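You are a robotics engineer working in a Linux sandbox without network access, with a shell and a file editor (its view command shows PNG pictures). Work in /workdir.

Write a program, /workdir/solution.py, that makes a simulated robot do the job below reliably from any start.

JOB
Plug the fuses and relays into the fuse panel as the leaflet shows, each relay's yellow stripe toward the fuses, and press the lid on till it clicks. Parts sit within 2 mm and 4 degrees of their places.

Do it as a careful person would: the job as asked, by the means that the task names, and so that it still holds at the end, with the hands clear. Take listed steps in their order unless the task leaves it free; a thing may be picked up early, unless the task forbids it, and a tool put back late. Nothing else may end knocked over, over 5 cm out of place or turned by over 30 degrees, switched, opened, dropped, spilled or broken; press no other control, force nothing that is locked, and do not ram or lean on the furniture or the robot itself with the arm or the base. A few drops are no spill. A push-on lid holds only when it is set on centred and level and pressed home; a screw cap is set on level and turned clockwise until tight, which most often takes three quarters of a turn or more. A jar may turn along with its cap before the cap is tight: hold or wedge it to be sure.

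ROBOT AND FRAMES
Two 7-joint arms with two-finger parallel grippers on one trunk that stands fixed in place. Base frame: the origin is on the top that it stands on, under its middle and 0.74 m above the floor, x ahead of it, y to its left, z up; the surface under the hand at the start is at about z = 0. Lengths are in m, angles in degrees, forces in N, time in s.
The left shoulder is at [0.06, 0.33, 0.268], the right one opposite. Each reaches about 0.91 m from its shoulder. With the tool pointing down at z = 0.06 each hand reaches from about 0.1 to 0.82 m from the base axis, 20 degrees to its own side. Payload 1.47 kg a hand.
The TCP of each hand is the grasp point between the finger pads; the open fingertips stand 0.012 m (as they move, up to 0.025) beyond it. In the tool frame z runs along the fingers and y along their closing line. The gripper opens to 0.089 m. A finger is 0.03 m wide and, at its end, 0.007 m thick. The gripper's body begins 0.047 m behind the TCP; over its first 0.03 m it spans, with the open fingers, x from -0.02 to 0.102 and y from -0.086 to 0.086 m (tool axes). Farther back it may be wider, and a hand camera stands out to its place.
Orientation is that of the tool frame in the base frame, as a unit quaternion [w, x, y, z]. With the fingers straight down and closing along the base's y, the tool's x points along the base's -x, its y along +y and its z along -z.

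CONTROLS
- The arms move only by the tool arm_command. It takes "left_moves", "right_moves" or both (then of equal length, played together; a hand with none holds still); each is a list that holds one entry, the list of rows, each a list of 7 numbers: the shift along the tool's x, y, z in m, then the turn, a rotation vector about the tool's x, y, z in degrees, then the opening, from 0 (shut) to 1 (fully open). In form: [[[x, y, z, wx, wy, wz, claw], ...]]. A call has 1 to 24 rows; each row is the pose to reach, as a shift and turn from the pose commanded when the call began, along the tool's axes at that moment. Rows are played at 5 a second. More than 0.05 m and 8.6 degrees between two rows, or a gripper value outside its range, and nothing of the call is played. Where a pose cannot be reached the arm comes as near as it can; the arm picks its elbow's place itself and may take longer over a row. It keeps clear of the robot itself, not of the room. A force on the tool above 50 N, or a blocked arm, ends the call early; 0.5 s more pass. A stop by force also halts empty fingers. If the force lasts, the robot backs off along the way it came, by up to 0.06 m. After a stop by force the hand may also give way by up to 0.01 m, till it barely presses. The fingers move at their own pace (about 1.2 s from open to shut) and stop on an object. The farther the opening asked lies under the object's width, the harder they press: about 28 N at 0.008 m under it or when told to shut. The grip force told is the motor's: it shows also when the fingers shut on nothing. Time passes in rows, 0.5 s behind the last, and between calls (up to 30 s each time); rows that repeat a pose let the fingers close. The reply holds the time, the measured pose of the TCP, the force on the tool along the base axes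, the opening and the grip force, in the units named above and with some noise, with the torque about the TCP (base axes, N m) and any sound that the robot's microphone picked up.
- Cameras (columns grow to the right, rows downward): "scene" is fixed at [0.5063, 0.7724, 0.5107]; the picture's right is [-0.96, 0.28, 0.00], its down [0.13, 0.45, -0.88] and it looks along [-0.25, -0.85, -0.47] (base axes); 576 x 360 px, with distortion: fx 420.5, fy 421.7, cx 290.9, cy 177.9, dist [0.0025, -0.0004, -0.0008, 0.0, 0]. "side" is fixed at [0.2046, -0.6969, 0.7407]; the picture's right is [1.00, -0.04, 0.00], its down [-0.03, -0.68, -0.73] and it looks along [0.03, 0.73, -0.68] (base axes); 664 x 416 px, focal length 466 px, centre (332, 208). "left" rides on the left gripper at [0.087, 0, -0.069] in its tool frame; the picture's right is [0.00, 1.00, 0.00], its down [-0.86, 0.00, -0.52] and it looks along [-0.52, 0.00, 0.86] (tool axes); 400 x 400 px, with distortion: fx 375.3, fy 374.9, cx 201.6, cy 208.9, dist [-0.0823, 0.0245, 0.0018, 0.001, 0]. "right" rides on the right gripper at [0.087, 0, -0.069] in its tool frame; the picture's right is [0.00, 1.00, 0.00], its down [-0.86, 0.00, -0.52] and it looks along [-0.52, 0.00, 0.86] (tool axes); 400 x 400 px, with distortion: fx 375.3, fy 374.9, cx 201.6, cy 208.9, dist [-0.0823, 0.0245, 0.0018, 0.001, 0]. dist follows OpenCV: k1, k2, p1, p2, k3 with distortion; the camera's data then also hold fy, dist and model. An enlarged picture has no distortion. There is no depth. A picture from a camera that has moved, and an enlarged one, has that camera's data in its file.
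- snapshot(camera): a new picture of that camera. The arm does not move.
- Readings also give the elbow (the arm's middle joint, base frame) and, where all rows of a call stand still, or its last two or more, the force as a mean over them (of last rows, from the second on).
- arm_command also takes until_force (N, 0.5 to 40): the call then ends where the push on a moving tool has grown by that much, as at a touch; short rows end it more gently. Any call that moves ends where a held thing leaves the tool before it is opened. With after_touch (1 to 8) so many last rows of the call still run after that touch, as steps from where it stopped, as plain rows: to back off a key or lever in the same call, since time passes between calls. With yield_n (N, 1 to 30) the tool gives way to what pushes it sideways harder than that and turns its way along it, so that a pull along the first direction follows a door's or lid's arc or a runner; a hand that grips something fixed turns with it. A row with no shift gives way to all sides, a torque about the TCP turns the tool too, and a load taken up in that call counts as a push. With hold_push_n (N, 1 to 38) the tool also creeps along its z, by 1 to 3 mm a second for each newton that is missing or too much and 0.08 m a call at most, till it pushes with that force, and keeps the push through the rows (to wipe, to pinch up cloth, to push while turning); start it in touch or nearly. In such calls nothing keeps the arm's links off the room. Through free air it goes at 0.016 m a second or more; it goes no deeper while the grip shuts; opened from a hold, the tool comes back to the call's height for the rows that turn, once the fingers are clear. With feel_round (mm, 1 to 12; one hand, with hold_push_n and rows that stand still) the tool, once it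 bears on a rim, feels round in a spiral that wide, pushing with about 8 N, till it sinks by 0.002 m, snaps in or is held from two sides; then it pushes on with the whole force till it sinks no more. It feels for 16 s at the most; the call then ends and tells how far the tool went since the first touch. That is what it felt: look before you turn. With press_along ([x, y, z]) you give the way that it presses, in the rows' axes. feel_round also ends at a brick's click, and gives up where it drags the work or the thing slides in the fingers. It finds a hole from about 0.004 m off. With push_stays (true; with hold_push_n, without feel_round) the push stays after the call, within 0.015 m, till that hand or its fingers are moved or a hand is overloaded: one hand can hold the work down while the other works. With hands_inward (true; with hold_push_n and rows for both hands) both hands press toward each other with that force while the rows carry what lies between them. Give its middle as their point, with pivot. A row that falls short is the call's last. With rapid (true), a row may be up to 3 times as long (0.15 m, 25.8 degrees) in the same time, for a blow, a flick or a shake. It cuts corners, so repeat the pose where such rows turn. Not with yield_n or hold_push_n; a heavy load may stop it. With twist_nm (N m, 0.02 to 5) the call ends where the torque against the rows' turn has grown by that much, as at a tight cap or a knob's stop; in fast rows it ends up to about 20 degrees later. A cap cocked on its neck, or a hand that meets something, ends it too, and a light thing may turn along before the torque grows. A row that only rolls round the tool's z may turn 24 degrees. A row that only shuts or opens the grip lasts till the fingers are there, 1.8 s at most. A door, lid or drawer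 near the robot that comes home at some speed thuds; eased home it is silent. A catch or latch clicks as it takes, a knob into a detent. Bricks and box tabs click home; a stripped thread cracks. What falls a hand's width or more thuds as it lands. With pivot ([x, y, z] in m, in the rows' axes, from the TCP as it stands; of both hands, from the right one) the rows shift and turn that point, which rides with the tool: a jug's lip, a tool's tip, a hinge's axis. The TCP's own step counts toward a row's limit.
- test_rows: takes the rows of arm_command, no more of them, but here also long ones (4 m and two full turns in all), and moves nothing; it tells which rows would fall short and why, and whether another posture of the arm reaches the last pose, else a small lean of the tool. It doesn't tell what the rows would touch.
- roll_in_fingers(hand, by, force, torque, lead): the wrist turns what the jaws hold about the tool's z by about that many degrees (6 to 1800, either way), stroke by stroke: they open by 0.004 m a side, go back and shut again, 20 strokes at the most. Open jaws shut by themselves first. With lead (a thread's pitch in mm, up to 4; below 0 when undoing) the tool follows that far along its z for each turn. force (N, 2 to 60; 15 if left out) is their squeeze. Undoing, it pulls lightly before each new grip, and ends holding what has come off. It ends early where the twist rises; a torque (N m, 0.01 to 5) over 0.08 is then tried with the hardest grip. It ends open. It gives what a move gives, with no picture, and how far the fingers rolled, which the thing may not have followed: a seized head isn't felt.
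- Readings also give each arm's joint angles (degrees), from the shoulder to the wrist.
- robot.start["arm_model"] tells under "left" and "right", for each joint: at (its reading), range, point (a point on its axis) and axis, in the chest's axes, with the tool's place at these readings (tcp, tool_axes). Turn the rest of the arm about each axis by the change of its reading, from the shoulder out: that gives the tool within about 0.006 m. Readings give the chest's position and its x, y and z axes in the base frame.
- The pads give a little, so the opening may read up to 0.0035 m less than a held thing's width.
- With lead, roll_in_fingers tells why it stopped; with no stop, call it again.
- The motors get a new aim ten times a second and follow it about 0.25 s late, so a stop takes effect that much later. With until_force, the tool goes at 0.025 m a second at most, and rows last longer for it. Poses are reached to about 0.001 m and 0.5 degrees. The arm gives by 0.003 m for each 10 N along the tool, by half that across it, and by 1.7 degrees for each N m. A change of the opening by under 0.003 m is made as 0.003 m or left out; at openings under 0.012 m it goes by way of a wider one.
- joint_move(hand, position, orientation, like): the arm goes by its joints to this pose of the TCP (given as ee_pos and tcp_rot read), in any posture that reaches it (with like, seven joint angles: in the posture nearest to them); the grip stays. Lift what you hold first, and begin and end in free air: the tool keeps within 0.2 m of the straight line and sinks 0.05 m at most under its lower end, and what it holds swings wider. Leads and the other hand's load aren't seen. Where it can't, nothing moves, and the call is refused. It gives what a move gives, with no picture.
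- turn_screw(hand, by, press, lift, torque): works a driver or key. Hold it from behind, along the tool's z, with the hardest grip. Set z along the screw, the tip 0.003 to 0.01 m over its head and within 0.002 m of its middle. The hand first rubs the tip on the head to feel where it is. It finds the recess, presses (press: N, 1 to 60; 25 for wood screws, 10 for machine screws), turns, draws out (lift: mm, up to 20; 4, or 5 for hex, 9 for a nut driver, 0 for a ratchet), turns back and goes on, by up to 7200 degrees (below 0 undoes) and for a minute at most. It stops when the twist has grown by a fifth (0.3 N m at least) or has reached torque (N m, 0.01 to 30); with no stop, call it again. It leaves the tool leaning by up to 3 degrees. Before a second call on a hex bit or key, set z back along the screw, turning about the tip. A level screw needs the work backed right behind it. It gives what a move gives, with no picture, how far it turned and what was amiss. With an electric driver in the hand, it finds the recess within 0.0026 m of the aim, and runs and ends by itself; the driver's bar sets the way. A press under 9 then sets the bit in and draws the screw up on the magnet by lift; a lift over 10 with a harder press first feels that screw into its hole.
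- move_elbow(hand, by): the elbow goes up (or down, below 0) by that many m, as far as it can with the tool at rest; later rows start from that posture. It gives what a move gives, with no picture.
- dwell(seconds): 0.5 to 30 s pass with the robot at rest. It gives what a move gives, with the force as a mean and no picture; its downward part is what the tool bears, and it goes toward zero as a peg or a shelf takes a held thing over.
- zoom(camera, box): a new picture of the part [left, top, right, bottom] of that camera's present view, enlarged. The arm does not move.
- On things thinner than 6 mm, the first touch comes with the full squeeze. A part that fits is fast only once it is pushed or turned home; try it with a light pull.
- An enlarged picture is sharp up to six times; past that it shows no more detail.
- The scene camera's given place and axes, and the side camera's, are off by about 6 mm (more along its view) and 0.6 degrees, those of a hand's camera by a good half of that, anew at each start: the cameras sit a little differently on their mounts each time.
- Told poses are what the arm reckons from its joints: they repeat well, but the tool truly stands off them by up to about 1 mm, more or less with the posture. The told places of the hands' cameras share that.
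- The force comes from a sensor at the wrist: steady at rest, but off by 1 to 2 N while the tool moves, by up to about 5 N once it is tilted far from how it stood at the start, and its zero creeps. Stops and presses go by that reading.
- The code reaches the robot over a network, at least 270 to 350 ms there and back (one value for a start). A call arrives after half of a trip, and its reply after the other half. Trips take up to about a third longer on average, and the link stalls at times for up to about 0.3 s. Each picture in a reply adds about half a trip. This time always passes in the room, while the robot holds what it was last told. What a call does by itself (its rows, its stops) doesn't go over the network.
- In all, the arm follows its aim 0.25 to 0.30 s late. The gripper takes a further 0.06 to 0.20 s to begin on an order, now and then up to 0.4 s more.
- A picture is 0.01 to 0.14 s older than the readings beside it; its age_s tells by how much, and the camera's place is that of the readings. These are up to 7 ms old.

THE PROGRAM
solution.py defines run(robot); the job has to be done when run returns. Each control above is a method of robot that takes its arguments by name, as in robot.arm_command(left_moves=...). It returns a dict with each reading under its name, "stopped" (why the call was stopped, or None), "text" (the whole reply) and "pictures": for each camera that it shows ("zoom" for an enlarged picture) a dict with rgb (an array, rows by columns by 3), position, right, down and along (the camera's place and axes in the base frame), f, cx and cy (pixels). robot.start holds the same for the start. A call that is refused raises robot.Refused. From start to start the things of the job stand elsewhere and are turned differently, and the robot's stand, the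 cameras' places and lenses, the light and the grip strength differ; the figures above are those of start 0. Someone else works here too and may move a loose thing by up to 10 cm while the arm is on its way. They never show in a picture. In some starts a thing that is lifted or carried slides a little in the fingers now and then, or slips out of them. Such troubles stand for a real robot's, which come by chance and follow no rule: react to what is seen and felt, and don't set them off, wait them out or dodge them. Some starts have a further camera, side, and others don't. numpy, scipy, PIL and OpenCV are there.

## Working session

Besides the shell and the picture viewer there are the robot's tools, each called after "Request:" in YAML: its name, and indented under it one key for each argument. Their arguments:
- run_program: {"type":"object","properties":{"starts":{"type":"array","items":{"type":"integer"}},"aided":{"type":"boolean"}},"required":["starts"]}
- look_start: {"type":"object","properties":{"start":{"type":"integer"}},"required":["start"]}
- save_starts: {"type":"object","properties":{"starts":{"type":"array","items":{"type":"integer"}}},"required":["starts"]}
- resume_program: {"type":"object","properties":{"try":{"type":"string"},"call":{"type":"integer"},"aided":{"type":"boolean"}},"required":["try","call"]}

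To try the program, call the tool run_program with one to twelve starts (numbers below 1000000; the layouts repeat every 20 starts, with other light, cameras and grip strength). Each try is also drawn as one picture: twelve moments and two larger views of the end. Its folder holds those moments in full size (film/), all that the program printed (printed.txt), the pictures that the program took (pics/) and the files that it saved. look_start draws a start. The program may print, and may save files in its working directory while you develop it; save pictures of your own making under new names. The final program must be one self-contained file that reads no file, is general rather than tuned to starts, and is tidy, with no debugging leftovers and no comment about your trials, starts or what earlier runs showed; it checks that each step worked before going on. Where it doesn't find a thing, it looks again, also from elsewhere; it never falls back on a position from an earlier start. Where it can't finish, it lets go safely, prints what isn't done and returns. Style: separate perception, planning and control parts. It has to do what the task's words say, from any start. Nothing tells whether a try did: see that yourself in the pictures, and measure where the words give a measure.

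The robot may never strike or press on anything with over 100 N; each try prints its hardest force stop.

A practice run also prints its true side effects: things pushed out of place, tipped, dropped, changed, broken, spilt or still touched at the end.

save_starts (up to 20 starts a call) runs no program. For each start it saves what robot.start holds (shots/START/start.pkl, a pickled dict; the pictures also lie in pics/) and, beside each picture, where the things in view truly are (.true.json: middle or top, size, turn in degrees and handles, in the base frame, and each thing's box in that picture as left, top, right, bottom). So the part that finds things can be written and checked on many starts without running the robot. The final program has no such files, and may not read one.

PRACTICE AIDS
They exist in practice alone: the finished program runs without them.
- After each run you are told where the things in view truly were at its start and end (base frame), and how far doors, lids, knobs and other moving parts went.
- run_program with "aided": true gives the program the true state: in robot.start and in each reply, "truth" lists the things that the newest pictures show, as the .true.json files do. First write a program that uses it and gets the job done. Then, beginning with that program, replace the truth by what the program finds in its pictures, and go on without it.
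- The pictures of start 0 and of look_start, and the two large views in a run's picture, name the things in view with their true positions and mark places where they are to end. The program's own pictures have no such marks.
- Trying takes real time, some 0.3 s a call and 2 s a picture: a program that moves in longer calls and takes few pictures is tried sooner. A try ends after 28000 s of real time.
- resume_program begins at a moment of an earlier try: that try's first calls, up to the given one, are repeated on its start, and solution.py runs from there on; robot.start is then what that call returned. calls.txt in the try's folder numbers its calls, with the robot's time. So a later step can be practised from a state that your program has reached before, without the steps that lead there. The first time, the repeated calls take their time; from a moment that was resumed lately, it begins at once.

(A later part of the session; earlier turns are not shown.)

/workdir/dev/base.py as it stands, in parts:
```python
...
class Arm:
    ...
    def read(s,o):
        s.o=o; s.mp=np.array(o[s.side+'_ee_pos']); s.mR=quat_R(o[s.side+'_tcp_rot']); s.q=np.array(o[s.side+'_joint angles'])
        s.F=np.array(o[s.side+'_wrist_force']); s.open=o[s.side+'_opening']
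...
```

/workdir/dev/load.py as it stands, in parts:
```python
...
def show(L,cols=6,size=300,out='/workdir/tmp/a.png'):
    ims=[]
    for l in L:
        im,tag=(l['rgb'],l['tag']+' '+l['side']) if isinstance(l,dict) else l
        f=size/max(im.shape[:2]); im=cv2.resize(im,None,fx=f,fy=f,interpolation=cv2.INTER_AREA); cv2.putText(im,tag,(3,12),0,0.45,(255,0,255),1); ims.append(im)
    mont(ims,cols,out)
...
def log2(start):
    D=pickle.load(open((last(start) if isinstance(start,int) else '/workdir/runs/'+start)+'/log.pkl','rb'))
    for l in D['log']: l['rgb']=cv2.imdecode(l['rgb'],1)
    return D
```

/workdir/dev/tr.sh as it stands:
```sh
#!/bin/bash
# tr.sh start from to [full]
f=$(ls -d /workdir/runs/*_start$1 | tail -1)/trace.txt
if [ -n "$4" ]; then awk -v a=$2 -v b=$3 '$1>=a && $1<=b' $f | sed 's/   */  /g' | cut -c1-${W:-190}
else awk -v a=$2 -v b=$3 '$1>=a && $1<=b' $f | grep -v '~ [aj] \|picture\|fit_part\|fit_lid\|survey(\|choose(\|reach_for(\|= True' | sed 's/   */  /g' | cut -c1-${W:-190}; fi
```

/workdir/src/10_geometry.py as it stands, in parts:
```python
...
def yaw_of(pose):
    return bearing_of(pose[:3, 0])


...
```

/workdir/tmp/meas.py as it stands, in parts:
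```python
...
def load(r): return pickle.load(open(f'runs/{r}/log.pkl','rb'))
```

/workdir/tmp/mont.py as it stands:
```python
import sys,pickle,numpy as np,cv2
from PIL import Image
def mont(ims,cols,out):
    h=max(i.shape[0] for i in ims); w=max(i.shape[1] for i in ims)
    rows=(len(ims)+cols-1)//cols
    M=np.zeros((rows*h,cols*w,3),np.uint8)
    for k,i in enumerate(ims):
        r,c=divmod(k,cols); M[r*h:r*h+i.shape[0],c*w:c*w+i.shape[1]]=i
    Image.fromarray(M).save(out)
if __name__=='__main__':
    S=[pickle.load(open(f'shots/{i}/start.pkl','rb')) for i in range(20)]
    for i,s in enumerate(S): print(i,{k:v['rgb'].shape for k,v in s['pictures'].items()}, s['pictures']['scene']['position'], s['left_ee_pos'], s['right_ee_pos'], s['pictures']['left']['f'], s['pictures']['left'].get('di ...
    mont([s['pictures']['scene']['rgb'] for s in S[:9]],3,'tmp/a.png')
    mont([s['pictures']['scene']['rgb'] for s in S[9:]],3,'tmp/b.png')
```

```bash
cd /workdir && W=170 dev/tr.sh 54 168 214 full | grep -v 'snapshot' | sed -n 1,12p; echo ...;  W=170 dev/tr.sh 54 196 214 full | tail -32; cat src/54_grasps.py src/56_views.py
```

```text
 168  383.1  picture 48 right zoom
 168  383.1  fit_part([v47,v48], [0.19, -0.151, 0.0], [fuse,relay]) = [0.8106,relay,P[187.9, -136.3, 14.2][9.7, -120.8, -123.6]]
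 168  383.1  refit_part([v47,v48], relay, P[187.9, -136.3, 14.2][9.7, -120.8, -123.6]) = [0.803,P[188.0, -136.3, 14.2][9.9, -122.4, -122.5]]
 168  383.1  = True
 168  383.1  survey()
 168  383.1  choose_part(R2) = [relay@[190, -149, 14],relay@[205, -316, 14],10.62]
 168  383.1  = relay@[190, -149, 14]
 168  383.1  pick(relay@[190, -149, 14], [G(c0.3 w28 o41)])
 168  383.1  reach_for(relay@[190, -149, 14], [G(c0.3 w28 o41)])
 169  389.0  ~ a right [234.0, -221.0, 216.0] F[-0.2, -0.5, -0.3] o40.3  
 170  392.9  ~ j right [187.5, -132.2, 179.5] F[0.0, -0.3, -0.2] o40.3  
 171  394.2  ~ a right [187.0, -132.3, 105.7] F[-0.3, -0.5, -0.1] o40.3  
...
 201  462.4  fit_part([v63], [0.169, 0.142, 0.0], [fuse,relay]) = [0.9413,fuse,P[157.6, 142.8, -0.5][71.2, -67.0, -69.1]]
 201  462.4  refit_part([v63], fuse, P[157.6, 142.8, -0.5][71.2, -67.0, -69.1]) = [0.9245,P[157.9, 142.2, 4.4][70.0, -68.1, -68.1]]
 202  470.4  ~ j left [239.6, 539.8, 319.8] F[-0.2, -0.3, 0.5] o88.8  
 203  473.4  ~ j right [216.5, -421.8, 355.6] F[-0.7, -0.5, 0.0] o88.8  
 204  473.4  picture 64 right
 205  473.4  picture 65 right zoom
 205  473.4  fit_part([v65], [0.206, -0.313, 0.0], [fuse,relay]) = [0.7953,relay,P[214.0, -306.8, 12.2][41.4, 101.0, 103.0]]
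 205  473.4  refit_part([v65], relay, P[214.0, -306.8, 12.2][41.4, 101.0, 103.0]) = [0.8089,P[213.9, -307.3, 13.9][40.8, 101.6, 101.7]]
 205  473.4  choose_part(R2) = [relay@[223, -57, 14],relay@[205, -316, 14],10.76]
 205  473.4  = relay@[223, -57, 14]
 205  473.4  pick(relay@[223, -57, 14], [G(c2.8 w28 o35)])
 205  473.4  reach_for(relay@[223, -57, 14], [G(c2.8 w28 o35)])
 206  478.3  ~ a right [216.5, -421.9, 355.4] F[-0.8, -0.3, -0.1] o34.7  
 207  483.1  ~ j right [223.9, -39.8, 179.5] F[-0.4, -0.3, -0.4] o34.7  
 208  484.5  ~ a right [222.8, -40.1, 104.8] F[-0.3, -0.4, -0.3] o34.7  
 208  484.5  confirm(right, relay@[223, -57, 14])
 209  484.5  picture 66 right zoom
 209  484.5  refit_part([v66], relay, P[223.2, -44.1, 14.0][2.9, 126.0, 126.0], True) = [0.8889,P[224.2, -44.2, 13.7][2.2, 126.2, 126.3]]
 209  484.5  come_down(right, P[224.4, -40.0, 30.1][-129.5, -125.0, -0.0])
 210  486.3  ~ a right [224.4, -39.3, 79.7] F[-0.5, -0.4, -0.2] o34.7  
 211  489.8  ~ a right [225.0, -37.7, 37.3] F[0.4, 2.7, -0.1] o34.7 {'until_force': 5} ['stopped in row 13 (right hand): the force on the tool changed by as much as was a
 211  489.8  !! come_down: the fingers met something on their way down
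 211  489.8  !! reach_for: the fingers met something on their way down
 211  489.8  !! pick: the fingers met something on their way down
 211  489.8  !! fetch: the fingers met something on their way down
 211  489.8  recover()
 212  491.2  ~ a right [224.0, -39.7, 87.6] F[-0.4, -0.3, -0.4] o34.7  
 213  492.5  ~ a right [224.2, -39.8, 137.7] F[-0.2, -0.5, -0.1] o34.7  
 213  492.5  fetch(R2)
 213  492.5  choose(R2)
 213  492.5  survey()
 214  493.9  ~ a right [224.6, -39.6, 179.7] F[-0.2, -0.3, -0.3] o34.7  
# --------------------------------------------------------------------------------------------------
# Planning: grasps
# --------------------------------------------------------------------------------------------------

CRUISING_HEIGHT = 0.18
FLOOR_GAP = 1.5 * MM
LEAST_ROOM = 1.0 * MM
# The share of a part's body that the giving hand covers; the rest is for the taking hand.
GIVER_SHARE = 0.43


@dataclass
class Grasp:
    """Where a thing is in the tool's frame. With a shove, the shut fingers stand beside it to push it."""
    in_hand: np.ndarray
    width: float
    opening: float
    cost: float = 0.0
    shove: np.ndarray = field(default_factory=lambda: np.zeros(3))

    def tcp_for(self, pose):
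        return pose @ inverse(self.in_hand)


def hand_at(tcp, opening):
    return apply(tcp, hand_points(round(opening / MM)))


def drawn_back(tcp):
    """The pose drawn back along the fingers, up to the height at which the hands travel."""
    return tcp @ shift(Z * min(0, (CRUISING_HEIGHT - tcp[2, 3]) / min(tcp[2, 2], -0.4)))


def room_to_reach(obstacles, tcp, opening):
    """The room that a hand has on its way in to a pose."""
    room = 0.01
    for back in (0, 0.012, 0.04, 0.1, 0.16):
        if room >= LEAST_ROOM:
            room = clearance(obstacles, hand_at(tcp @ shift(-back * Z), opening), room)
    return room


def grasp_at(part, tool, along, lift, play):
    """A grasp with the tool so turned, off the part's middle by along, its tips lift over the floor."""
    local = apply(inverse(tool), part.corners())
    width = np.ptp(local[:, 1])
    middle = apply(inverse(tool), part.middle)
    tcp = tool @ shift((middle[0] + along, local[:, 1].min() + width / 2, middle[2]))
    tips = [(x, side * (width / 2 + play + 7 * MM), finger_reach(width))
            for x in (-PAD_HALF_WIDTH, PAD_HALF_WIDTH) for side in (-1, 1)]
    floor = max(part.corners()[:, 2].min(), 0) + FLOOR_GAP + lift
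    tcp = tcp @ shift(Z * (floor - apply(tcp, tips)[:, 2].min()) / tool[2, 2])
    return Grasp(inverse(tcp) @ part.pose, width, width + 2 * play, cost=0.002 / play)


def pinched(kind, in_hand, opening):
    """The grasp once the pads have shut on a part: it sits square to them and midway between them."""
    axis = in_hand[:3, abs(in_hand[1, :3]).argmax()]
    in_hand = about(apply(in_hand, kind.middle), turn_toward(axis * np.sign(axis[1]), Y)) @ in_hand
    across = apply(in_hand, kind.corners)[:, 1]
    return Grasp(shift(-Y * (across.min() + across.max()) / 2) @ in_hand, np.ptp(across), opening)


def pad_contact(kind, grasp):
    """How many points of a part's surface come to lie against the worse of the two pads."""
    x, y, z = apply(grasp.in_hand, kind.surface).T
    between = (abs(x) < PAD_HALF_WIDTH - MM) & (z < finger_reach(grasp.width) - 2 * MM)
    return min((between & (side * y > grasp.width / 2 - 3 * MM)).sum() for side in (-1, 1))


def ranked(scene, part, families):
    """The best grasp with enough room from each family, the best first."""
    near = [thing for thing in scene.obstacles(but=part)
            if thing.distance(part.middle) < 0.1 + 2 * thing.top]
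    chosen = []
    for family in families:
        rated = []
        for grasp in sorted(family, key=lambda grasp: grasp.cost):
            if rated and grasp.cost >= min(other.cost for other in rated):
                break
            room = min(room_to_reach(near, shift(share * grasp.shove) @ grasp.tcp_for(part.pose), grasp.opening)
                       for share in np.linspace(0, 1, 1 + int(length(grasp.shove) / 0.012)))
            if room >= LEAST_ROOM:
                grasp.cost += max(0, 4 - room / MM)
                rated.append(grasp)
        chosen += sorted(rated, key=lambda grasp: grasp.cost)[:1]
    return sorted(chosen, key=lambda grasp: grasp.cost)


def giving_grasps(scene, part):
    """Grasps of a flat-lying part from above that leave its head free for the other hand."""
    kind, axes = part.kind, part.pose[:3, :3]
    tilt, up = min(((angle_between(axes @ side, Z), axes @ side) for side in kind.sides_up()),
                   key=lambda entry: entry[0])
    if tilt > 5:
        return []
    along = PAD_HALF_WIDTH + (0.5 - GIVER_SHARE) * kind.size[2]
    lifts = (0,) if kind is FUSE else (4 * MM, 9 * MM)
    return ranked(scene, part, [[grasp_at(part, frame(axes[:, 2], -up), along, lift, play)
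                                 for lift in lifts for play in (6.5 * MM, 3.5 * MM)]])


def shifting_grasps(scene, part):
    """Grasps of any sort that are good enough to take a part to a freer place."""
    def family(tool, cost):
        for along, lift, play in itertools.product((0, -7 * MM, 7 * MM, -14 * MM, 14 * MM),
                                                   (0, 4 * MM, 9 * MM), (6 * MM, 3 * MM)):
            grasp = grasp_at(part, tool, along, lift, play)
            contact = pad_contact(part.kind, grasp)
            if contact >= 6:
                grasp.cost += cost + 10 / contact + abs(along) / 0.02
                yield grasp

    families = []
    for axis in part.pose[:3, :3].T:
        slope = 90 - angle_between(axis, Z)
        if abs(slope) > 50:
            continue
        for way, skew, tilt, lean in itertools.product((1, -1), (0, -15, 15, -30, 30), range(-45, 46, 15),
                                                       {0, round(np.clip(slope, -30, 30) / 6) * 6}):
            tool = (turn(Z, bearing_of(way * axis) - 90 + skew) @ turn(X, way * lean) @ turn(Y, tilt)
                    @ TOOL_DOWN)
            families.append(family(tool, angle_between(tool[:3, 1], way * axis) / 10 + abs(tilt) / 20))
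    return ranked(scene, part, families)


def shoves(scene, part):
    """Ways of pushing a part out of a tight place with shut fingers."""
    def family(tool, shove, cost):
        ahead = shove / length(shove)
        hand = hand_at(tool, 0)
        low = hand[:, 2].min()
        tip = np.r_[hand[hand[:, 2] < low + 4 * MM, :2].mean(0), low - FLOOR_GAP]
        for aside, lift in itertools.product(np.array([0, -5, 5, -10, 10]) * MM, lifts):
            place = np.r_[part.middle[:2], floor + lift] + aside * np.cross(Z, ahead) - tip
            while clearance(part.boxes(), hand + place) < 3 * MM:
                place -= 2 * MM * ahead
            yield Grasp(inverse(placed(tool, place)) @ part.pose, 0, 0, cost + (abs(aside) + lift) / 0.012, shove)

    surface = apply(part.pose, part.kind.surface)
    floor = max(surface[:, 2].min(), 0)
    lifts = [lift * MM for lift in (0, 4, 7) if floor + lift * MM < surface[:, 2].max() - 5 * MM]
    obstacles = scene.obstacles(but=part)
    families = []
    for heading, far in itertools.product(range(0, 360, 15), (0.04, 0.07)):
        shove = apply(turn(Z, heading), far * X)
        passing = min(clearance(obstacles, surface + share * shove + MM * Z) for share in (0.25, 0.5, 0.75, 1))
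        if passing > 0 and (part.middle + shove)[0] > min(0.06, part.middle[0]):
            cost = far / 0.05 - room_on_table(obstacles, part.middle + shove) / (5 * MM)
            families += [family(turn(Z, heading + yaw) @ turn(Y, tilt) @ TOOL_DOWN, shove, cost + abs(tilt) / 20)
                         for yaw in range(0, 360, 90) for tilt in (0, -30, 30)]
    return ranked(scene, part, families)


def room_on_table(obstacles, spots):
    """How free places are; a tall thing counts as nearer than it is."""
    return np.minimum(0.06, np.min([thing.distance(spots) - min(thing.top, 0.16) / 2 for thing in obstacles], 0))


def laying_tilt(kind, grasp):
    """How to tilt the tool so that the part in it lies flat, or topples so after a short drop."""
    options = []
    for side, limit in itertools.product(kind.sides_up(), (60, 45, 30)):
        up = grasp.in_hand[:3, :3] @ side
        tool = TOOL_DOWN @ turn_toward(up, -Z, limit)
        low = apply(tool @ grasp.in_hand, kind.corners)[:, 2].min()
        drop = max(0, low - hand_at(tool, grasp.opening)[:, 2].min() + FLOOR_GAP)
        origin = np.r_[-apply(tool @ grasp.in_hand, kind.middle)[:2], drop - low]
        options.append((drop / MM + angle_between(tool[:3, :3] @ up, Z) / 2, placed(tool, origin)))
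    return min(options, key=lambda option: option[0])[1]


def free_spots(obstacles, near, shoulder):
    """Places on the table with room all round for a hand, the best first."""
    spots = grid(np.arange(0.14, 0.47, 0.025), np.arange(-0.425, 0.43, 0.025), [0]).reshape(-1, 3)
    room = room_on_table(obstacles, spots)
    across = np.maximum(0, -np.sign(shoulder[1]) * spots[:, 1])
    costs = length((spots - near)[:, :2], axis=1) + 2 * across - 8 * room
    return [spots[k] for k in np.argsort(costs) if room[k] > 0.025]


def laying_poses(scene, part, grasp, near, shoulder):
    """Poses of the tool that lay a held part on a new free spot, its pins across the arm's reach."""
    tool = laying_tilt(part.kind, grasp)
    pins = bearing_of((tool @ grasp.in_hand)[:3, 2])
    obstacles = scene.obstacles(but=part)
    for spot in free_spots(obstacles, near, shoulder):
        for across in (90, -90, 135, -135, 45, -45, 180):
            tcp = upright(spot, bearing_of(spot - shoulder) + across - pins) @ tool
            if (all(length(spot - place) > 0.04 for place in part.laid_at)
                    and room_to_reach(obstacles, tcp, grasp.opening) > 8 * MM):
                yield tcp


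def lying_flat(kind, pose, yaw=0):
    """The pose of a part once it has toppled onto its side, and turned by so much."""
    yaw += bearing_of(pose[:3, 2]) - bearing_of(FLAT[:3, 2])
    return kind.resting(FLAT, apply(pose, kind.middle) * [1, 1, 0], yaw)


def lid_grasps():
    tool = shift((0, 0, 0.071)) @ TOOL_DOWN
    return [Grasp(inverse(turn(Z, yaw) @ tool), 2 * LID_HANDLE.half[0], 0.034) for yaw in (90, -90)]


def giving_pose(sign):
    """Where a hand holds a part out, with the head up and toward the other arm."""
    return frame((sign * Y - Z) / 2 ** 0.5, (-sign * Y - Z) / 2 ** 0.5, (0.30, 0, CRUISING_HEIGHT))


def taking_grasp(kind, giver, in_hand):
    """The other hand's grasp of a part that is held out: square to it and just short of the giver's pads."""
    pins = in_hand[:3, 2] * [1, 0, 1]
    tool = placed(turn_toward(X, pins) @ frame(-np.sign(giver[0, 1]) * Y, X), apply(in_hand, kind.middle))
    opening = kind.size[1] + 0.016
    tips = apply(tool, [(0, side * (opening / 2 + 7 * MM), finger_reach(0)) for side in (-1, 1)])
    tool = tool @ shift(-Z * (tips[:, 0].max() + PAD_HALF_WIDTH + 1.5 * MM) / tool[0, 2])
    return Grasp(inverse(tool) @ in_hand, kind.size[1], opening)


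def head_cover(kind, grasp):
    """How far the fingers reach over a part's head."""
    return finger_reach(0) - apply(grasp.in_hand, -kind.size[2] * Z)[2]
# --------------------------------------------------------------------------------------------------
# Planning: where to look from
# --------------------------------------------------------------------------------------------------

SURVEY_SPOTS = [np.array([x, sign * y, 0]) for sign in (-1, 1)
                for x, y in ((0.44, 0.1), (0.44, 0.36), (0.18, 0.42), (0.18, 0.1))]


def in_work_area(place):
    return -0.04 < place[0] < 0.66 and abs(place[1]) < 0.62


def looking_at(target, distance, heading, slant):
    """A camera's pose; it looks toward the heading, by the slant away from straight down."""
    return upright(target, heading) @ turn(Y, -slant) @ frame(Y, -Z) @ shift(-distance * Z)


def around(place, reach):
    return Box((2 * reach, 2 * reach, 0.02), place).corners()


def overhead_views(spot):
    return [looking_at(spot, 0.46, heading, 0) for heading in (0, 30, -30, 180)]


def slanted_views(spot, heading):
    return [looking_at(spot, 0.42, heading + more, 25) for more in (0, 35, -35, 70, -70)]


def calibration_views(panel, swing):
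    return [looking_at(panel[:3, 3], distance, heading + swing, slant) for distance, heading, slant in
            ((0.22, 0, 0), (0.2, 0, 31), (0.25, 0, 50), (0.22, 90, 31), (0.22, 180, 31), (0.22, -90, 31))]


def watching_views(panel, sign):
    """Views from an arm's own side on what the other hand holds over the panel."""
    return [looking_at(panel[:3, 3], 0.42, yaw_of(panel) - sign * heading, slant)
            for slant in (58, 45) for heading in (90, 110, 125)]


def close_views(scene, part, earlier=None):
    """Views of a part, first those that show most of it and differ enough from an earlier one."""
    points = apply(part.pose, part.kind.surface[::7]) + 2 * MM * Z
    things = scene.obstacles(but=part)
    rated = []
    for heading, slant in itertools.product(range(0, 360, 30), (12, 32)):
        camera = looking_at(part.middle, 0.32, heading, slant)
        hidden = np.any([thing.hides(camera[:3, 3], points) for thing in things], 0).mean()
        apart = 90 if earlier is None else angle_between(camera[:3, 2], earlier.pose[:3, 2])
        rated.append((hidden + max(0, 1 - apart / 50) - slant / 1000, camera))
    return [camera for _, camera in sorted(rated, key=lambda entry: entry[0])]
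```

```bash
cd /workdir && cat > tmp/t40.py <<'E'
exec(open('/workdir/dev/load.py').read())
D=log2('017_start54'); L=D['log']
print(D['panel'][:3,3], [ (t[:3,3],yaw_of(t)) for t in D['trays']])
show([L[i] for i in (49,66,0)]+[l for l in L[50:66] if l['rgb'].shape[0]==400][:3],cols=3,size=420)
for i in (49,66): print(L[i]['tcp'][:3,3],L[i]['opening'])
E
python3 tmp/t40.py
```

```text
[ 0.31  -0.149  0.037] [(array([0.315, 0.064, 0.   ]), np.float64(0.07184293447070308)), (array([ 0.315, -0.364,  0.   ]), np.float64(0.10070996764397909))]
[ 0.187 -0.133  0.106] 0.0403
[ 0.223 -0.04   0.105] 0.0347
```

View /workdir/tmp/a.png

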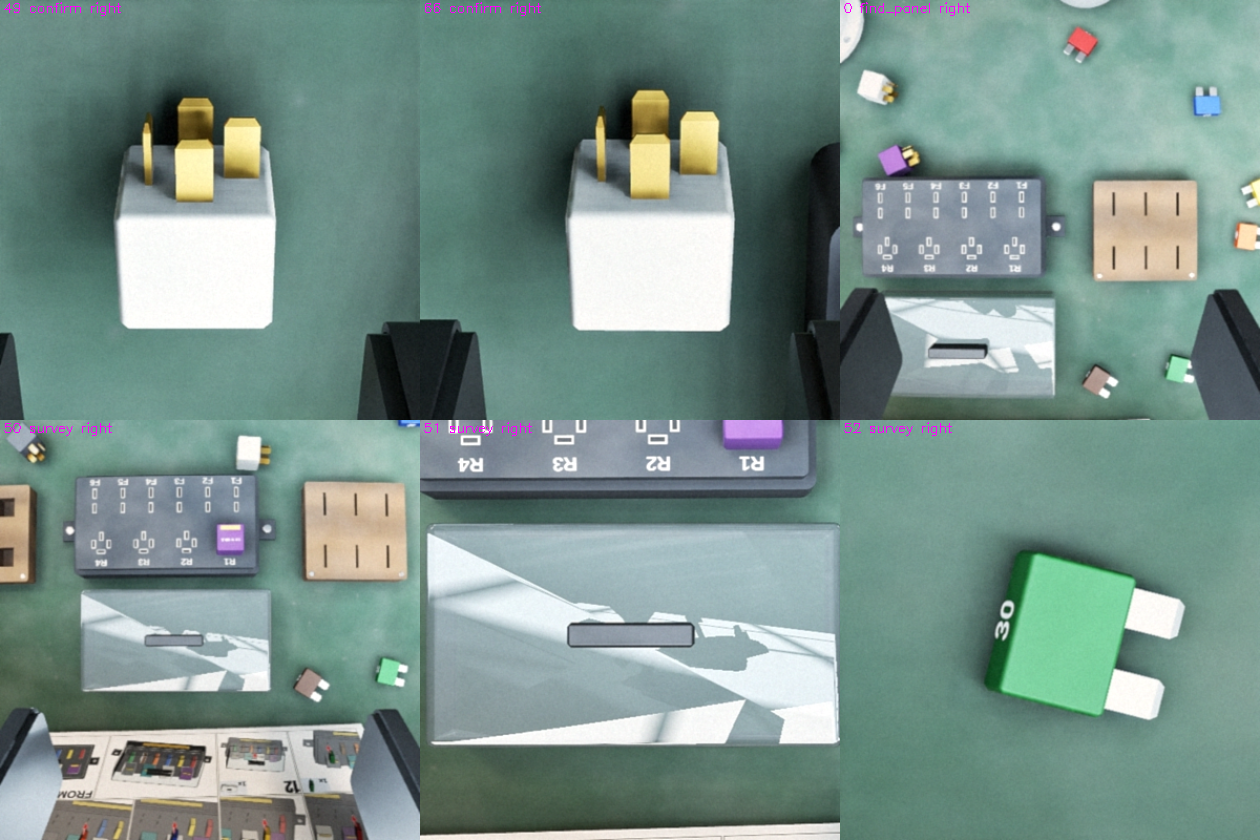

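```bash
cd /workdir && grep -n '!!' runs/017_start64/trace.txt | cut -c1-150 | head -6; n=$(grep '!!' runs/017_start64/trace.txt | head -1 | awk '{print $1}'); W=190 dev/tr.sh 64 $((n-8)) $((n+50)) full | grep -v '~ j' | head -130
```

```text
502: 290  638.0     !! hand_over: the relay is not in the right hand
503: 290  638.0   !! fetch: the relay is not in the right hand
565: 319  720.9           !! confirm: a relay is not where it was seen
566: 319  720.9         !! reach_for: a relay is not where it was seen
567: 319  720.9       !! pick: a relay is not where it was seen
568: 319  720.9     !! make_room: a relay is not where it was seen
 282  622.9  ~ a right [280.7, -393.8, 105.8] F[0.1, -0.3, 0.3] o41.3  
 282  622.9  confirm(right, relay@[265, -400, 14])
 283  622.9  picture 66 right zoom
 283  622.9  refit_part([v66], relay, P[275.9, -394.6, 13.8][54.9, 88.0, 88.1], True) = [0.7897,P[276.6, -394.5, 13.7][55.1, 87.8, 87.8]]
 283  622.9  come_down(right, P[280.4, -392.7, 30.2][-175.5, -40.2, -0.1])
 284  624.7  ~ a right [280.2, -393.2, 80.3] F[0.2, -0.5, 0.1] o41.3  
 285  628.1  ~ a right [280.1, -393.4, 29.7] F[0.1, -0.4, 0.1] o41.3 {'until_force': 5} 
 285  628.1  = True
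 285  628.1  = [right,G(c0.3 w28 o41)]
 286  629.8  ~ a right [280.2, -393.4, 29.8] F[0.3, -0.5, 0.3] o28.1  
 287  631.8  ~ a right [279.7, -393.5, 180.0] F[0.1, -0.7, -0.1] o28.1  
 287  631.8  = right
 287  631.8  choose_part(R4) = [relay@[265, -400, 14],None,inf]
 287  631.8  hand_over(right)
 290  638.0  !! hand_over: the relay is not in the right hand
 290  638.0  !! fetch: the relay is not in the right hand
 290  638.0  recover()
 290  638.0  fetch(R4)
 290  638.0  choose(R4)
 290  638.0  survey()
 291  640.3  ~ a right [300.6, -0.4, 179.4] F[-0.1, -0.3, 0.4] o88.8  
 293  645.8  picture 67 right
 293  645.8  fit_lid([v67], P[430.5, -77.8, 0.0][0.0, 0.0, 3.4]) = [P[430.2, -78.6, -0.4][0.0, 0.0, 3.2],0.6555]
 294  645.8  picture 68 right zoom
 294  645.8  fit_lid([v68], P[430.2, -78.6, -0.4][0.0, 0.0, 3.2]) = [P[430.4, -78.5, -1.2][-0.0, 0.0, 3.3],0.8068]
 295  645.8  picture 69 right zoom
 295  645.8  fit_part([v69], [0.534, -0.167, 0.0], [fuse,relay]) = [0.7594,relay,P[522.2, -185.9, 10.7][170.2, -54.9, 6.5]]
 295  645.8  refit_part([v69], relay, P[522.2, -185.9, 10.7][170.2, -54.9, 6.5]) = [0.7132,P[521.6, -185.8, 11.9][171.1, -55.7, -0.0]]
 296  645.8  picture 70 right zoom
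 296  645.8  fit_part([v70], [0.344, 0.061, 0.0], [fuse,relay]) = [0.1881,relay,P[331.1, 46.3, 14.1][68.8, -68.8, -69.7]]
 298  659.2  ~ a left [239.5, 540.4, 319.4] F[0.5, -0.3, -0.2] o88.4  
 300  664.4  picture 71 left
 301  664.4  picture 72 left zoom
 301  664.4  fit_part([v72], [0.452, 0.196, 0.0], [fuse,relay]) = [0.9705,fuse,P[462.2, 193.6, 0.5][81.1, 46.2, 46.2]]
 301  664.4  refit_part([v72], fuse, P[462.2, 193.6, 0.5][81.1, 46.2, 46.2]) = [0.9591,P[462.1, 192.8, 4.4][81.0, 46.5, 46.5]]
 302  664.4  picture 73 left zoom
 302  664.4  fit_part([v73], [0.453, 0.133, 0.0], [fuse,relay]) = [0.9734,fuse,P[449.0, 123.9, 2.0][89.5, -21.2, -19.4]]
 302  664.4  refit_part([v73], fuse, P[449.0, 123.9, 2.0][89.5, -21.2, -19.4]) = [0.9712,P[449.0, 123.7, 4.4][88.4, -20.1, -20.1]]
 303  664.4  picture 74 left zoom
 303  664.4  fit_part([v74], [0.358, 0.094, 0.0], [fuse,relay]) = [0.5059,fuse,P[349.1, 107.3, 14.4][9.2, -87.3, 6.2]]
 306  681.8  picture 75 right
 307  681.8  picture 76 right zoom
 307  681.8  fit_part([v76], [0.154, 0.054, 0.0], [fuse,relay]) = [0.9313,fuse,P[164.2, 59.4, -0.4][67.1, 70.8, 72.3]]
 307  681.8  refit_part([v76], fuse, P[164.2, 59.4, -0.4][67.1, 70.8, 72.3]) = [0.9183,P[164.4, 57.8, 4.4][67.6, 71.8, 71.8]]
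 308  681.8  picture 77 right zoom
 308  681.8  fit_part([v77], [0.163, -0.086, 0.0], [fuse,relay]) = [0.9329,fuse,P[167.6, -95.3, 2.7][88.7, 19.4, 20.4]]
 308  681.8  refit_part([v77], fuse, P[167.6, -95.3, 2.7][88.7, 19.4, 20.4]) = [0.9338,P[167.7, -95.3, 4.4][88.4, 20.1, 20.1]]
 309  681.8  picture 78 right zoom
 309  681.8  fit_part([v78], [0.214, 0.1, 0.0], [fuse,relay]) = [0.9553,fuse,P[216.2, 115.6, 1.0][7.5, 125.1, 121.4]]
 309  681.8  refit_part([v78], fuse, P[216.2, 115.6, 1.0][7.5, 125.1, 121.4]) = [0.9222,P[215.9, 114.1, 4.3][8.2, 123.4, 123.3]]
 310  681.8  picture 79 right zoom
 310  681.8  fit_part([v79], [-0.005, -0.298, 0.0], [fuse,relay]) = [0.2228,relay,P[-14.1, -310.2, 15.6][124.9, -129.1, 0.9]]
 313  701.1  picture 80 left
 314  701.1  picture 81 left zoom
 314  701.1  fit_part([v81], [0.133, 0.132, 0.0], [fuse,relay]) = [0.9627,fuse,P[136.2, 122.9, 2.3][90.9, 16.9, 15.4]]
 314  701.1  refit_part([v81], fuse, P[136.2, 122.9, 2.3][90.9, 16.9, 15.4]) = [0.9578,P[136.4, 122.8, 4.4][88.9, 16.4, 16.4]]
 314  701.1  choose_part(R4) = [relay@[522, -186, 24],None,inf]
 314  701.1  = relay@[522, -186, 24]
 314  701.1  pick(relay@[522, -186, 24], [])
 314  701.1  reach_for(relay@[522, -186, 24], [])
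 314  701.1  make_room(relay@[522, -186, 24])
 314  701.1  pick(relay@[522, -186, 24], [9])
 314  701.1  reach_for(relay@[522, -186, 24], [9])
 316  714.9  ~ a right [240.1, -540.5, 319.7] F[-0.1, -0.6, 0.1] o39.9  
 318  720.9  ~ a right [516.6, -182.2, 110.7] F[-0.1, -0.6, 0.2] o39.9  
 318  720.9  confirm(right, relay@[522, -186, 24])
 319  720.9  picture 82 right zoom
 319  720.9  refit_part([v82], relay, P[521.6, -185.8, 11.9][171.1, -55.7, -0.0], True) = [0.453,P[518.5, -183.0, 12.0][170.8, -56.8, 0.0]]
 319  720.9  !! confirm: a relay is not where it was seen
 319  720.9  !! reach_for: a relay is not where it was seen
 319  720.9  !! pick: a relay is not where it was seen
 319  720.9  !! make_room: a relay is not where it was seen
 319  720.9  !! fetch: a relay is not where it was seen
 319  720.9  recover()
 320  722.8  ~ a right [515.8, -182.8, 161.0] F[-0.2, -0.8, -0.1] o39.9  
 321  724.0  ~ a right [515.6, -183.2, 210.4] F[-0.2, -0.5, 0.1] o39.9  
 321  724.0  fetch(R4)
 321  724.0  choose(R4)
 321  724.0  survey()
 322  725.9  ~ a right [516.0, -183.2, 210.7] F[0.0, -0.5, 0.3] o88.8  
 324  728.3  picture 83 right
 324  728.3  fit_lid([v83], P[537.7, 100.8, 0.0][0.0, 0.0, -58.1]) = [P[545.6, 90.9, -0.0][0.0, -0.0, -60.7],0.04341]
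 324  728.3  fit_lid([v83], P[430.2, -77.8, 0.0][0.0, 0.0, 3.5]) = [P[430.1, -78.5, -0.4][0.0, 0.0, 3.2],0.6449]
 324  728.3  fit_lid([v83], P[409.9, 8.3, 0.0][0.0, 0.0, -86.7]) = [P[419.2, 12.0, -0.0][0.0, -0.0, -89.1],0.2056]
 325  728.3  picture 84 right zoom
 325  728.3  fit_lid([v84], P[430.1, -78.5, -0.4][0.0, 0.0, 3.2]) = [P[430.3, -78.3, -1.2][-0.0, 0.0, 3.2],0.7969]
 326  728.3  picture 85 right zoom
 326  728.3  fit_part([v85], [0.218, 0.1, 0.0], [fuse,relay]) = [0.8937,fuse,P[212.8, 117.0, -2.4][7.1, 124.7, 123.8]]
 326  728.3  refit_part([v85], fuse, P[212.8, 117.0, -2.4][7.1, 124.7, 123.8]) = [0.8445,P[216.1, 113.9, 4.3][7.1, 123.9, 123.9]]
 327  728.3  picture 86 right zoom
 327  728.3  fit_part([v86], [0.534, -0.167, 0.0], [fuse,relay]) = [0.7688,relay,P[521.9, -185.7, 10.9][157.0, 80.5, 3.0]]
 327  728.3  refit_part([v86], relay, P[521.9, -185.7, 10.9][157.0, 80.5, 3.0]) = [0.6963,P[521.3, -185.7, 11.9][160.6, 81.1, -0.1]]
 330  745.4  picture 87 left
 331  745.4  picture 88 left zoom
 331  745.4  fit_part([v88], [0.452, 0.196, 0.0], [fuse,relay]) = [0.9562,fuse,P[462.3, 193.5, 0.5][81.1, 46.1, 46.3]]
 331  745.4  refit_part([v88], fuse, P[462.3, 193.5, 0.5][81.1, 46.1, 46.3]) = [0.9479,P[462.1, 192.7, 4.4][81.1, 46.4, 46.4]]
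 332  745.4  picture 89 left zoom
 332  745.4  fit_part([v89], [0.453, 0.133, 0.0], [fuse,relay]) = [0.9741,fuse,P[449.1, 123.8, 2.0][90.0, -19.8, -19.9]]
 332  745.4  refit_part([v89], fuse, P[449.1, 123.8, 2.0][90.0, -19.8, -19.9]) = [0.9664,P[449.0, 123.6, 4.4][88.4, -20.0, -20.0]]
 335  761.2  picture 90 right
 336  761.2  picture 91 right zoom
 336  761.2  fit_part([v91], [0.154, 0.054, 0.0], [fuse,relay]) = [0.9419,fuse,P[164.1, 59.9, -0.2][67.0, 69.7, 72.5]]
 336  761.2  refit_part([v91], fuse, P[164.1, 59.9, -0.2][67.0, 69.7, 72.5]) = [0.935,P[164.3, 58.4, 4.4][67.6, 71.9, 71.9]]
 337  761.2  picture 92 right zoom
 337  761.2  fit_part([v92], [0.163, -0.085, 0.0], [fuse,relay]) = [0.9294,fuse,P[167.7, -94.9, 4.6][88.4, 20.6, 19.8]]
 337  761.2  refit_part([v92], fuse, P[167.7, -94.9, 4.6][88.4, 20.6, 19.8]) = [0.9276,P[167.7, -94.9, 4.4][88.4, 20.1, 20.0]]
 338  761.2  picture 93 right zoom
 338  761.2  fit_part([v93], [0.285, -0.203, 0.0], [fuse,relay]) = [0.5471,fuse,P[296.8, -204.4, 26.4][3.9, -2.5, 1.2]]
 339  761.2  picture 94 right zoom
 339  761.2  fit_part([v94], [-0.005, -0.298, 0.0], [fuse,relay]) = [0.2386,relay,P[-14.3, -309.9, 15.6][125.0, -129.2, 0.7]]
```

```bash
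cd /workdir && cat > tmp/t40.py <<'E'
exec(open('/workdir/dev/load.py').read())
D=log2('017_start64'); L=D['log']
show([L[i] for i in (67,69,82,75,74,80)],cols=3,size=420)
E
python3 tmp/t40.py; cat runs/017_start64/calls.txt | sed -n 288,292p | cut -c1-250; ls runs/017_start64 runs/017_start64/film
```

```text
288 633.8 s joint_move
289 635.5 s joint_move
290 638.0 s joint_move
291 640.3 s arm_command
292 645.8 s joint_move
runs/017_start64:
calls.txt
film
film.png
log.pkl
pics
printed.txt
solution.py
trace.txt

runs/017_start64/film:
00_0s.png
01_36s.png
02_71s.png
03_122s.png
04_186s.png
05_265s.png
06_369s.png
07_512s.png
08_682s.png
09_844s.png
10_995s.png
11_1116s.png
```

View /workdir/tmp/a.png

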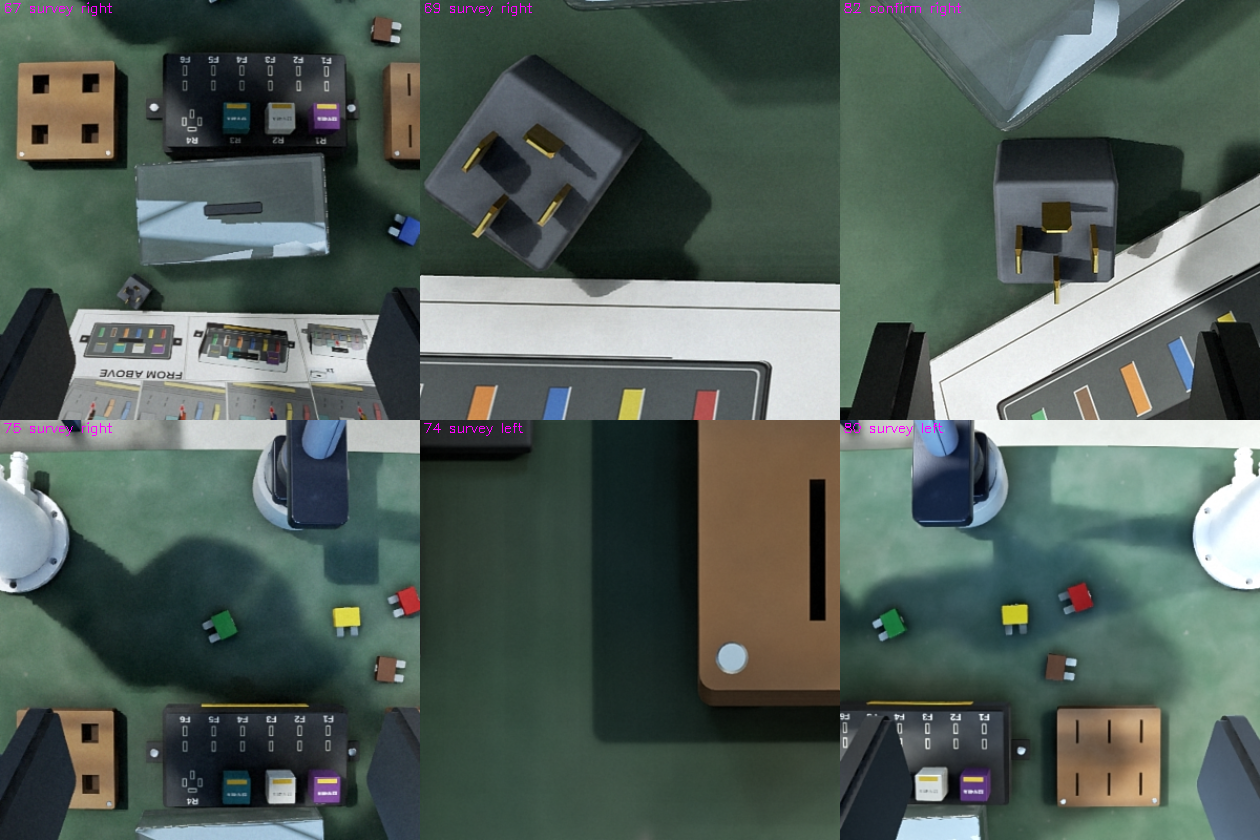

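```bash
cd /workdir && cat src/37_fixtures.py src/52_assign.py src/50_kinematics.py; n=$(grep '!! close_lid' runs/016_start47/trace.txt | head -1 | awk '{print $1}'); W=170 dev/tr.sh 47 $((n-5)) $((n+1)) full
```

```text
# --------------------------------------------------------------------------------------------------
# Perception: the trays, the lid and the leaflet
# --------------------------------------------------------------------------------------------------

TRAY_OUTLINE = Outline([TRAY], 4 * MM)
HANDLE_OUTLINE = Outline([LID_HANDLE])
LID_OUTLINE = Outline([LID_HANDLE, Box((*PANEL_SIZE, 0.0002), (0, 0, 0.044))])


def fit_tray(view, guess):
    pictures = [EdgePicture(view, guess[:3, 3])]
    rough = search(TRAY_OUTLINE, pictures, [guess], level_offsets(0.02, 2 * MM), 1)[0]
    return refine(TRAY_OUTLINE, pictures, rough, STANDING)


def guess_lids(view):
    """Rough poses of the lid for all patches that are shaped like its handle."""
    height = LID_HANDLE.top
    guesses = []
    for patch in find_patches(view, height, (0.005, 0.019), (0.044, 0.064)):
        middle, end = view.at_height([patch.pixel, patch.pixel + patch.heading / 2], height)
        guesses.append(upright(middle * [1, 1, 0], bearing_of(end - middle) % 180 - 90))
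    return guesses


def fit_lid(views, guess, slack=STANDING):
    """The lid's pose near a guess, and how well its handle and its top are borne out."""
    pictures = [EdgePicture(view, apply(guess, 0.05 * Z)) for view in views]
    turned = [guess @ turn(Z, yaw) for yaw in range(-6, 7)]
    fits = [refine(LID_OUTLINE, pictures, rough, slack)
            for rough in search(LID_OUTLINE, pictures, turned, level_offsets(8 * MM, MM), 3)]
    scores = [np.mean([agreement(LID_OUTLINE, picture, fit)[0] for picture in pictures]) for fit in fits]
    return fits[np.argmax(scores)], max(scores)


def find_leaflet(view):
    """The leaflet's pose, found by the white margin along its lower edge and sides, or None."""
    white = blur(np.log(view.rgb.min(-1).astype(np.float32) + 20), 1)
    half = LEAFLET_SIZE[1] / 2
    rim = np.array([(0, y, 0, -1, 0, 0) for y in np.linspace(-half + 0.01, half - 0.01, 24)]
                   + [(x, side * half, 0, 0, side, 0) for x in np.linspace(0.01, 0.12, 8) for side in (-1, 1)])
    best = upright((0.52, 0, 0.002), 0)
    for reach_x, reach_y, reach_yaw, pitch in ((0.15, 0.3, 21, 0.008), (0.012, 0.012, 3, 0.002)):
        offsets = grid(np.arange(-reach_x, reach_x, pitch), np.arange(-reach_y, reach_y, pitch), [0])
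        offsets = offsets.reshape(-1, 1, 3)
        found = []
        for yaw in np.arange(-reach_yaw, reach_yaw + 0.1, pitch * 250):
            foot = best @ turn(Z, yaw)
            inner, outer = (apply(foot @ LEAFLET_SLANT, rim[:, :3] + way * (pitch / 2 + 2 * MM) * rim[:, 3:])
                            + offsets for way in (-1, 1))
            steps = np.clip(view.sample(inner, white) - view.sample(outer, white), -0.6, 0.6)
            scores = (steps * view.frames(outer)).mean(1)
            found.append((scores.max(), shift(offsets[scores.argmax(), 0]) @ foot))
        score, best = max(found, key=lambda entry: entry[0])
    return best @ LEAFLET_SLANT if score > 0.25 else None


def find_plan(view, place, reach, pitch):
    """The drawing of the panel from above on the leaflet: its pose and its scale, or None."""
    points = plane_grid(place, *reach, pitch)
    grey = view.sample(points, view.grey())
    size = round(0.06 / pitch)
    paper = cv2.morphologyEx(grey, cv2.MORPH_CLOSE, np.ones((size, size)))
    dark = ((grey < 0.75 * paper) & view.frames(points)).astype(np.uint8)
    contours = cv2.findContours(dark, cv2.RETR_LIST, cv2.CHAIN_APPROX_SIMPLE)[0]
    for contour in contours:
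        if cv2.contourArea(contour) < (0.03 / pitch) ** 2:
            cv2.fillPoly(dark, [contour], 1)
    size = round(0.008 / pitch) * 2 + 1
    dark = cv2.morphologyEx(dark, cv2.MORPH_OPEN, np.ones((size, size)))
    found = []
    for contour in cv2.findContours(dark, cv2.RETR_EXTERNAL, cv2.CHAIN_APPROX_SIMPLE)[0]:
        corner, sides = np.reshape(cv2.boundingRect(contour), (2, 2))[:, ::-1]
        scales = sides * pitch / PANEL_SIZE
        fullness = cv2.contourArea(contour) / np.prod(sides - 1)
        if fullness > 0.92 and scales.min() > 0.3 and abs(scales[0] / scales[1] - 1) < 0.1:
            middle = (corner + (sides - 1) / 2 - (np.array(grey.shape) - 1) / 2) * pitch
            found.append((fullness, place @ shift(np.r_[middle, 0]), np.r_[scales, 1]))
    return max(found, key=lambda entry: entry[0])[1:] if found else None


def read_plan(view, plan, scales):
    """For each socket the colour that the plan shows and the light on it, or None if it is unclear."""
    def values_at(place, reach_x, reach_y):
        return view.sample(apply(plan, plane_grid(shift(place), reach_x, reach_y, 0.5 * MM) * scales)).reshape(-1, 3)

    colours = {}
    for name, place in SOCKETS.items():
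        if name[0] == FUSE.letter:
            swatch, aside = values_at(place, 0.008, 0.0015), 0.012
        else:
            swatch, aside = values_at(place + 0.003 * X, 0.005, 0.008), 0.022
        colour = np.median(swatch, axis=0)
        if np.percentile(abs(swatch - colour).max(1), 70) > 25:
            return None
        colours[name] = colour, np.mean([values_at(place + way * aside * Y, 0.005, MM)[:, 1] for way in (-1, 1)])
    return colours
# --------------------------------------------------------------------------------------------------
# Planning: which part goes into which socket
# --------------------------------------------------------------------------------------------------

UNKNOWN_COLOUR = (np.full(3, 128), 100)
MISFIT_COST = 40


def colour_traits(rgb, light):
    """Hue (as a direction), saturation, and the logarithm of lightness."""
    red, green, blue = rgb
    hue = np.array([red - (green + blue) / 2, 0.866 * (green - blue)])
    return np.r_[hue / (length(hue) + 1e-6), np.ptp(rgb) / (max(rgb) + 1),
                 np.log(max(rgb) + 5) - 0.6 * np.log(light + 5)]


def colour_costs(swatches, parts):
    """How unlike each swatch and each part are. Lightness is judged against each set's own mean."""
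    wanted = np.array([colour_traits(*swatch) for swatch in swatches])
    seen = np.array([np.median([colour_traits(*sample) for sample in part.samples or [UNKNOWN_COLOUR]], axis=0)
                     for part in parts])
    for traits in (wanted, seen):
        traits[:, 3] -= traits[:, 3].mean()
    apart = (wanted[:, None] - seen) ** 2
    vivid = np.clip(wanted[:, 2:3] / 0.5, 0, 1) ** 4
    hue = 12 * np.log1p(apart[..., :2].sum(-1) * vivid / 0.5 ** 2)
    return hue + apart[..., 2:] @ (1 / np.square([0.25, 0.2]))


def choose_part(scene, socket):
    """The loose part for a socket, its closest rival, and by how much it is the better choice."""
    names = [name for name in SOCKETS if name[0] == socket[0]]
    parts = [part for part in [*scene.loose, *scene.seated.values()] if part.kind.letter == socket[0]]
    costs = colour_costs([scene.plan[name] for name in names], parts)
    costs += MISFIT_COST * np.array([[part.misfits.count(name) for part in parts] for name in names])
    rows = [k for k, name in enumerate(names) if name not in scene.seated]
    costs = costs[rows][:, :len(rows)]
    row = rows.index(names.index(socket))
    totals = []
    for column in range(len(rows)):
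        rest = np.delete(np.delete(costs, row, 0), column, 1)
        totals.append(costs[row, column] + rest[linear_sum_assignment(rest)].sum())
    order = np.argsort(totals)
    if len(order) == 1:
        return parts[0], None, np.inf
    return parts[order[0]], parts[order[1]], totals[order[1]] - totals[order[0]]

# --------------------------------------------------------------------------------------------------
# Planning: postures
# --------------------------------------------------------------------------------------------------


class Kinematics:
    """An arm's joint chain, used to choose postures with the elbow up and no joint at its end."""

    def __init__(self, start, side):
        model = start["arm_model"][side]
        chest = pose_of(np.array(start["chest axes"]).T, start["chest position"])
        self.zero = np.array(model["at"])
        self.low, self.high = np.array(model["range"]).T
        self.points = apply(chest, model["point"])
        self.axes = np.array(model["axis"]) @ chest[:3, :3].T
        self.axes /= length(self.axes, axis=1, keepdims=True)
        tool = Rotation.from_matrix(np.array(model["tool_axes"]).T).as_matrix()
        self.tool = chest @ pose_of(tool, model["tcp"])
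        self.shoulder = self.points[0]

    def forward(self, joints):
        """The tool's pose, and a point and the direction of each joint's axis."""
        turns = Rotation.from_rotvec(self.axes * np.radians(joints - self.zero)[:, None])
        pose, points, axes = np.eye(4), np.empty((7, 3)), np.empty((7, 3))
        for k, rotation in enumerate(turns.as_matrix()):
            points[k], axes[k] = apply(pose, self.points[k]), pose[:3, :3] @ self.axes[k]
            pose = pose @ pose_of(rotation, self.points[k] - rotation @ self.points[k])
        return pose @ self.tool, points, axes

    def converge(self, target, joints, swivel):
        liked = np.array([0, 0, swivel, 0, 0, 0, 0])
        weight = np.array([0, 0, 0.3, 0, 0.09, 0, 0])
        for count in range(40):
            tool, points, axes = self.forward(joints)
            twist = Rotation.from_matrix(target[:3, :3] @ tool[:3, :3].T).as_rotvec()
            error = np.r_[target[:3, 3] - tool[:3, 3], 0.3 * twist]
            jacobian = np.vstack([np.cross(axes, tool[:3, 3] - points).T, 0.3 * axes.T])
            undo = jacobian.T @ inverse(jacobian @ jacobian.T + 1e-4 * np.eye(6))
            change = undo @ error
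            if count < 32:
                change += (np.eye(7) - undo @ jacobian) @ (weight * np.radians(liked - joints))
            joints = joints + np.degrees(change) / max(1, abs(change).max() / 0.4)
        joints[6] = (joints[6] + 180) % 360 - 180
        return joints if length(error) < MM else None

    def solve(self, target):
        """Joint angles that reach the pose, or None."""
        bearing = bearing_of(apply(target, -0.25 * Z) - self.shoulder)
        roll = 180 + self.axes[0, 2] * (bearing - yaw_of(target @ TOOL_DOWN))
        seed = np.array([self.axes[0, 2] * bearing, 0, 0, 110, 0, 80, roll])
        for swivel in (0, 40, -40):
            joints = self.converge(target, seed, swivel)
            if joints is None:
                break
            if np.minimum(joints - self.low, self.high - joints).min() > 4 and abs(joints[4]) < 100:
                return joints
        return None
 570 1183.8  picture 119 right zoom
 570 1183.8  fit_lid([v119], P[410.5, -28.9, -0.3][-0.0, -0.1, -3.1]) = [P[410.4, -30.1, -0.8][-0.0, -0.1, -3.0],0.8813]
 571 1185.9  ~ a right [410.4, -29.3, 181.0] F[0.7, -0.1, 0.7] o33.5  
 571 1185.9  come_down(right, P[410.3, -30.1, 70.2][-123.8, 130.5, -0.2])
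 572 1187.1  ~ a right [410.3, -30.6, 120.5] F[0.5, -0.2, 0.4] o33.5  
 573 1190.5  ~ a right [410.4, -30.8, 69.9] F[0.6, 0.0, 0.7] o33.5 {'until_force': 5} 
 573 1190.5  = True
 574 1192.2  ~ a right [410.2, -30.6, 70.0] F[-0.1, -0.3, 2.9] o12.0  
 574 1192.2  = right
 575 1194.0  ~ a right [410.4, -30.6, 150.8] F[0.5, 0.1, 0.7] o0.0  ['stopped in row 5 (right hand): the held thing left the tool; the commanded pose is now the']
 575 1194.0  !! close_lid: the lid is not in the right hand
 575 1194.0  recover()
 576 1195.2  ~ a right [410.2, -30.9, 200.3] F[0.6, -0.2, 0.5] o0.0  
 576 1195.2  close_lid()
 576 1195.2  survey()
```

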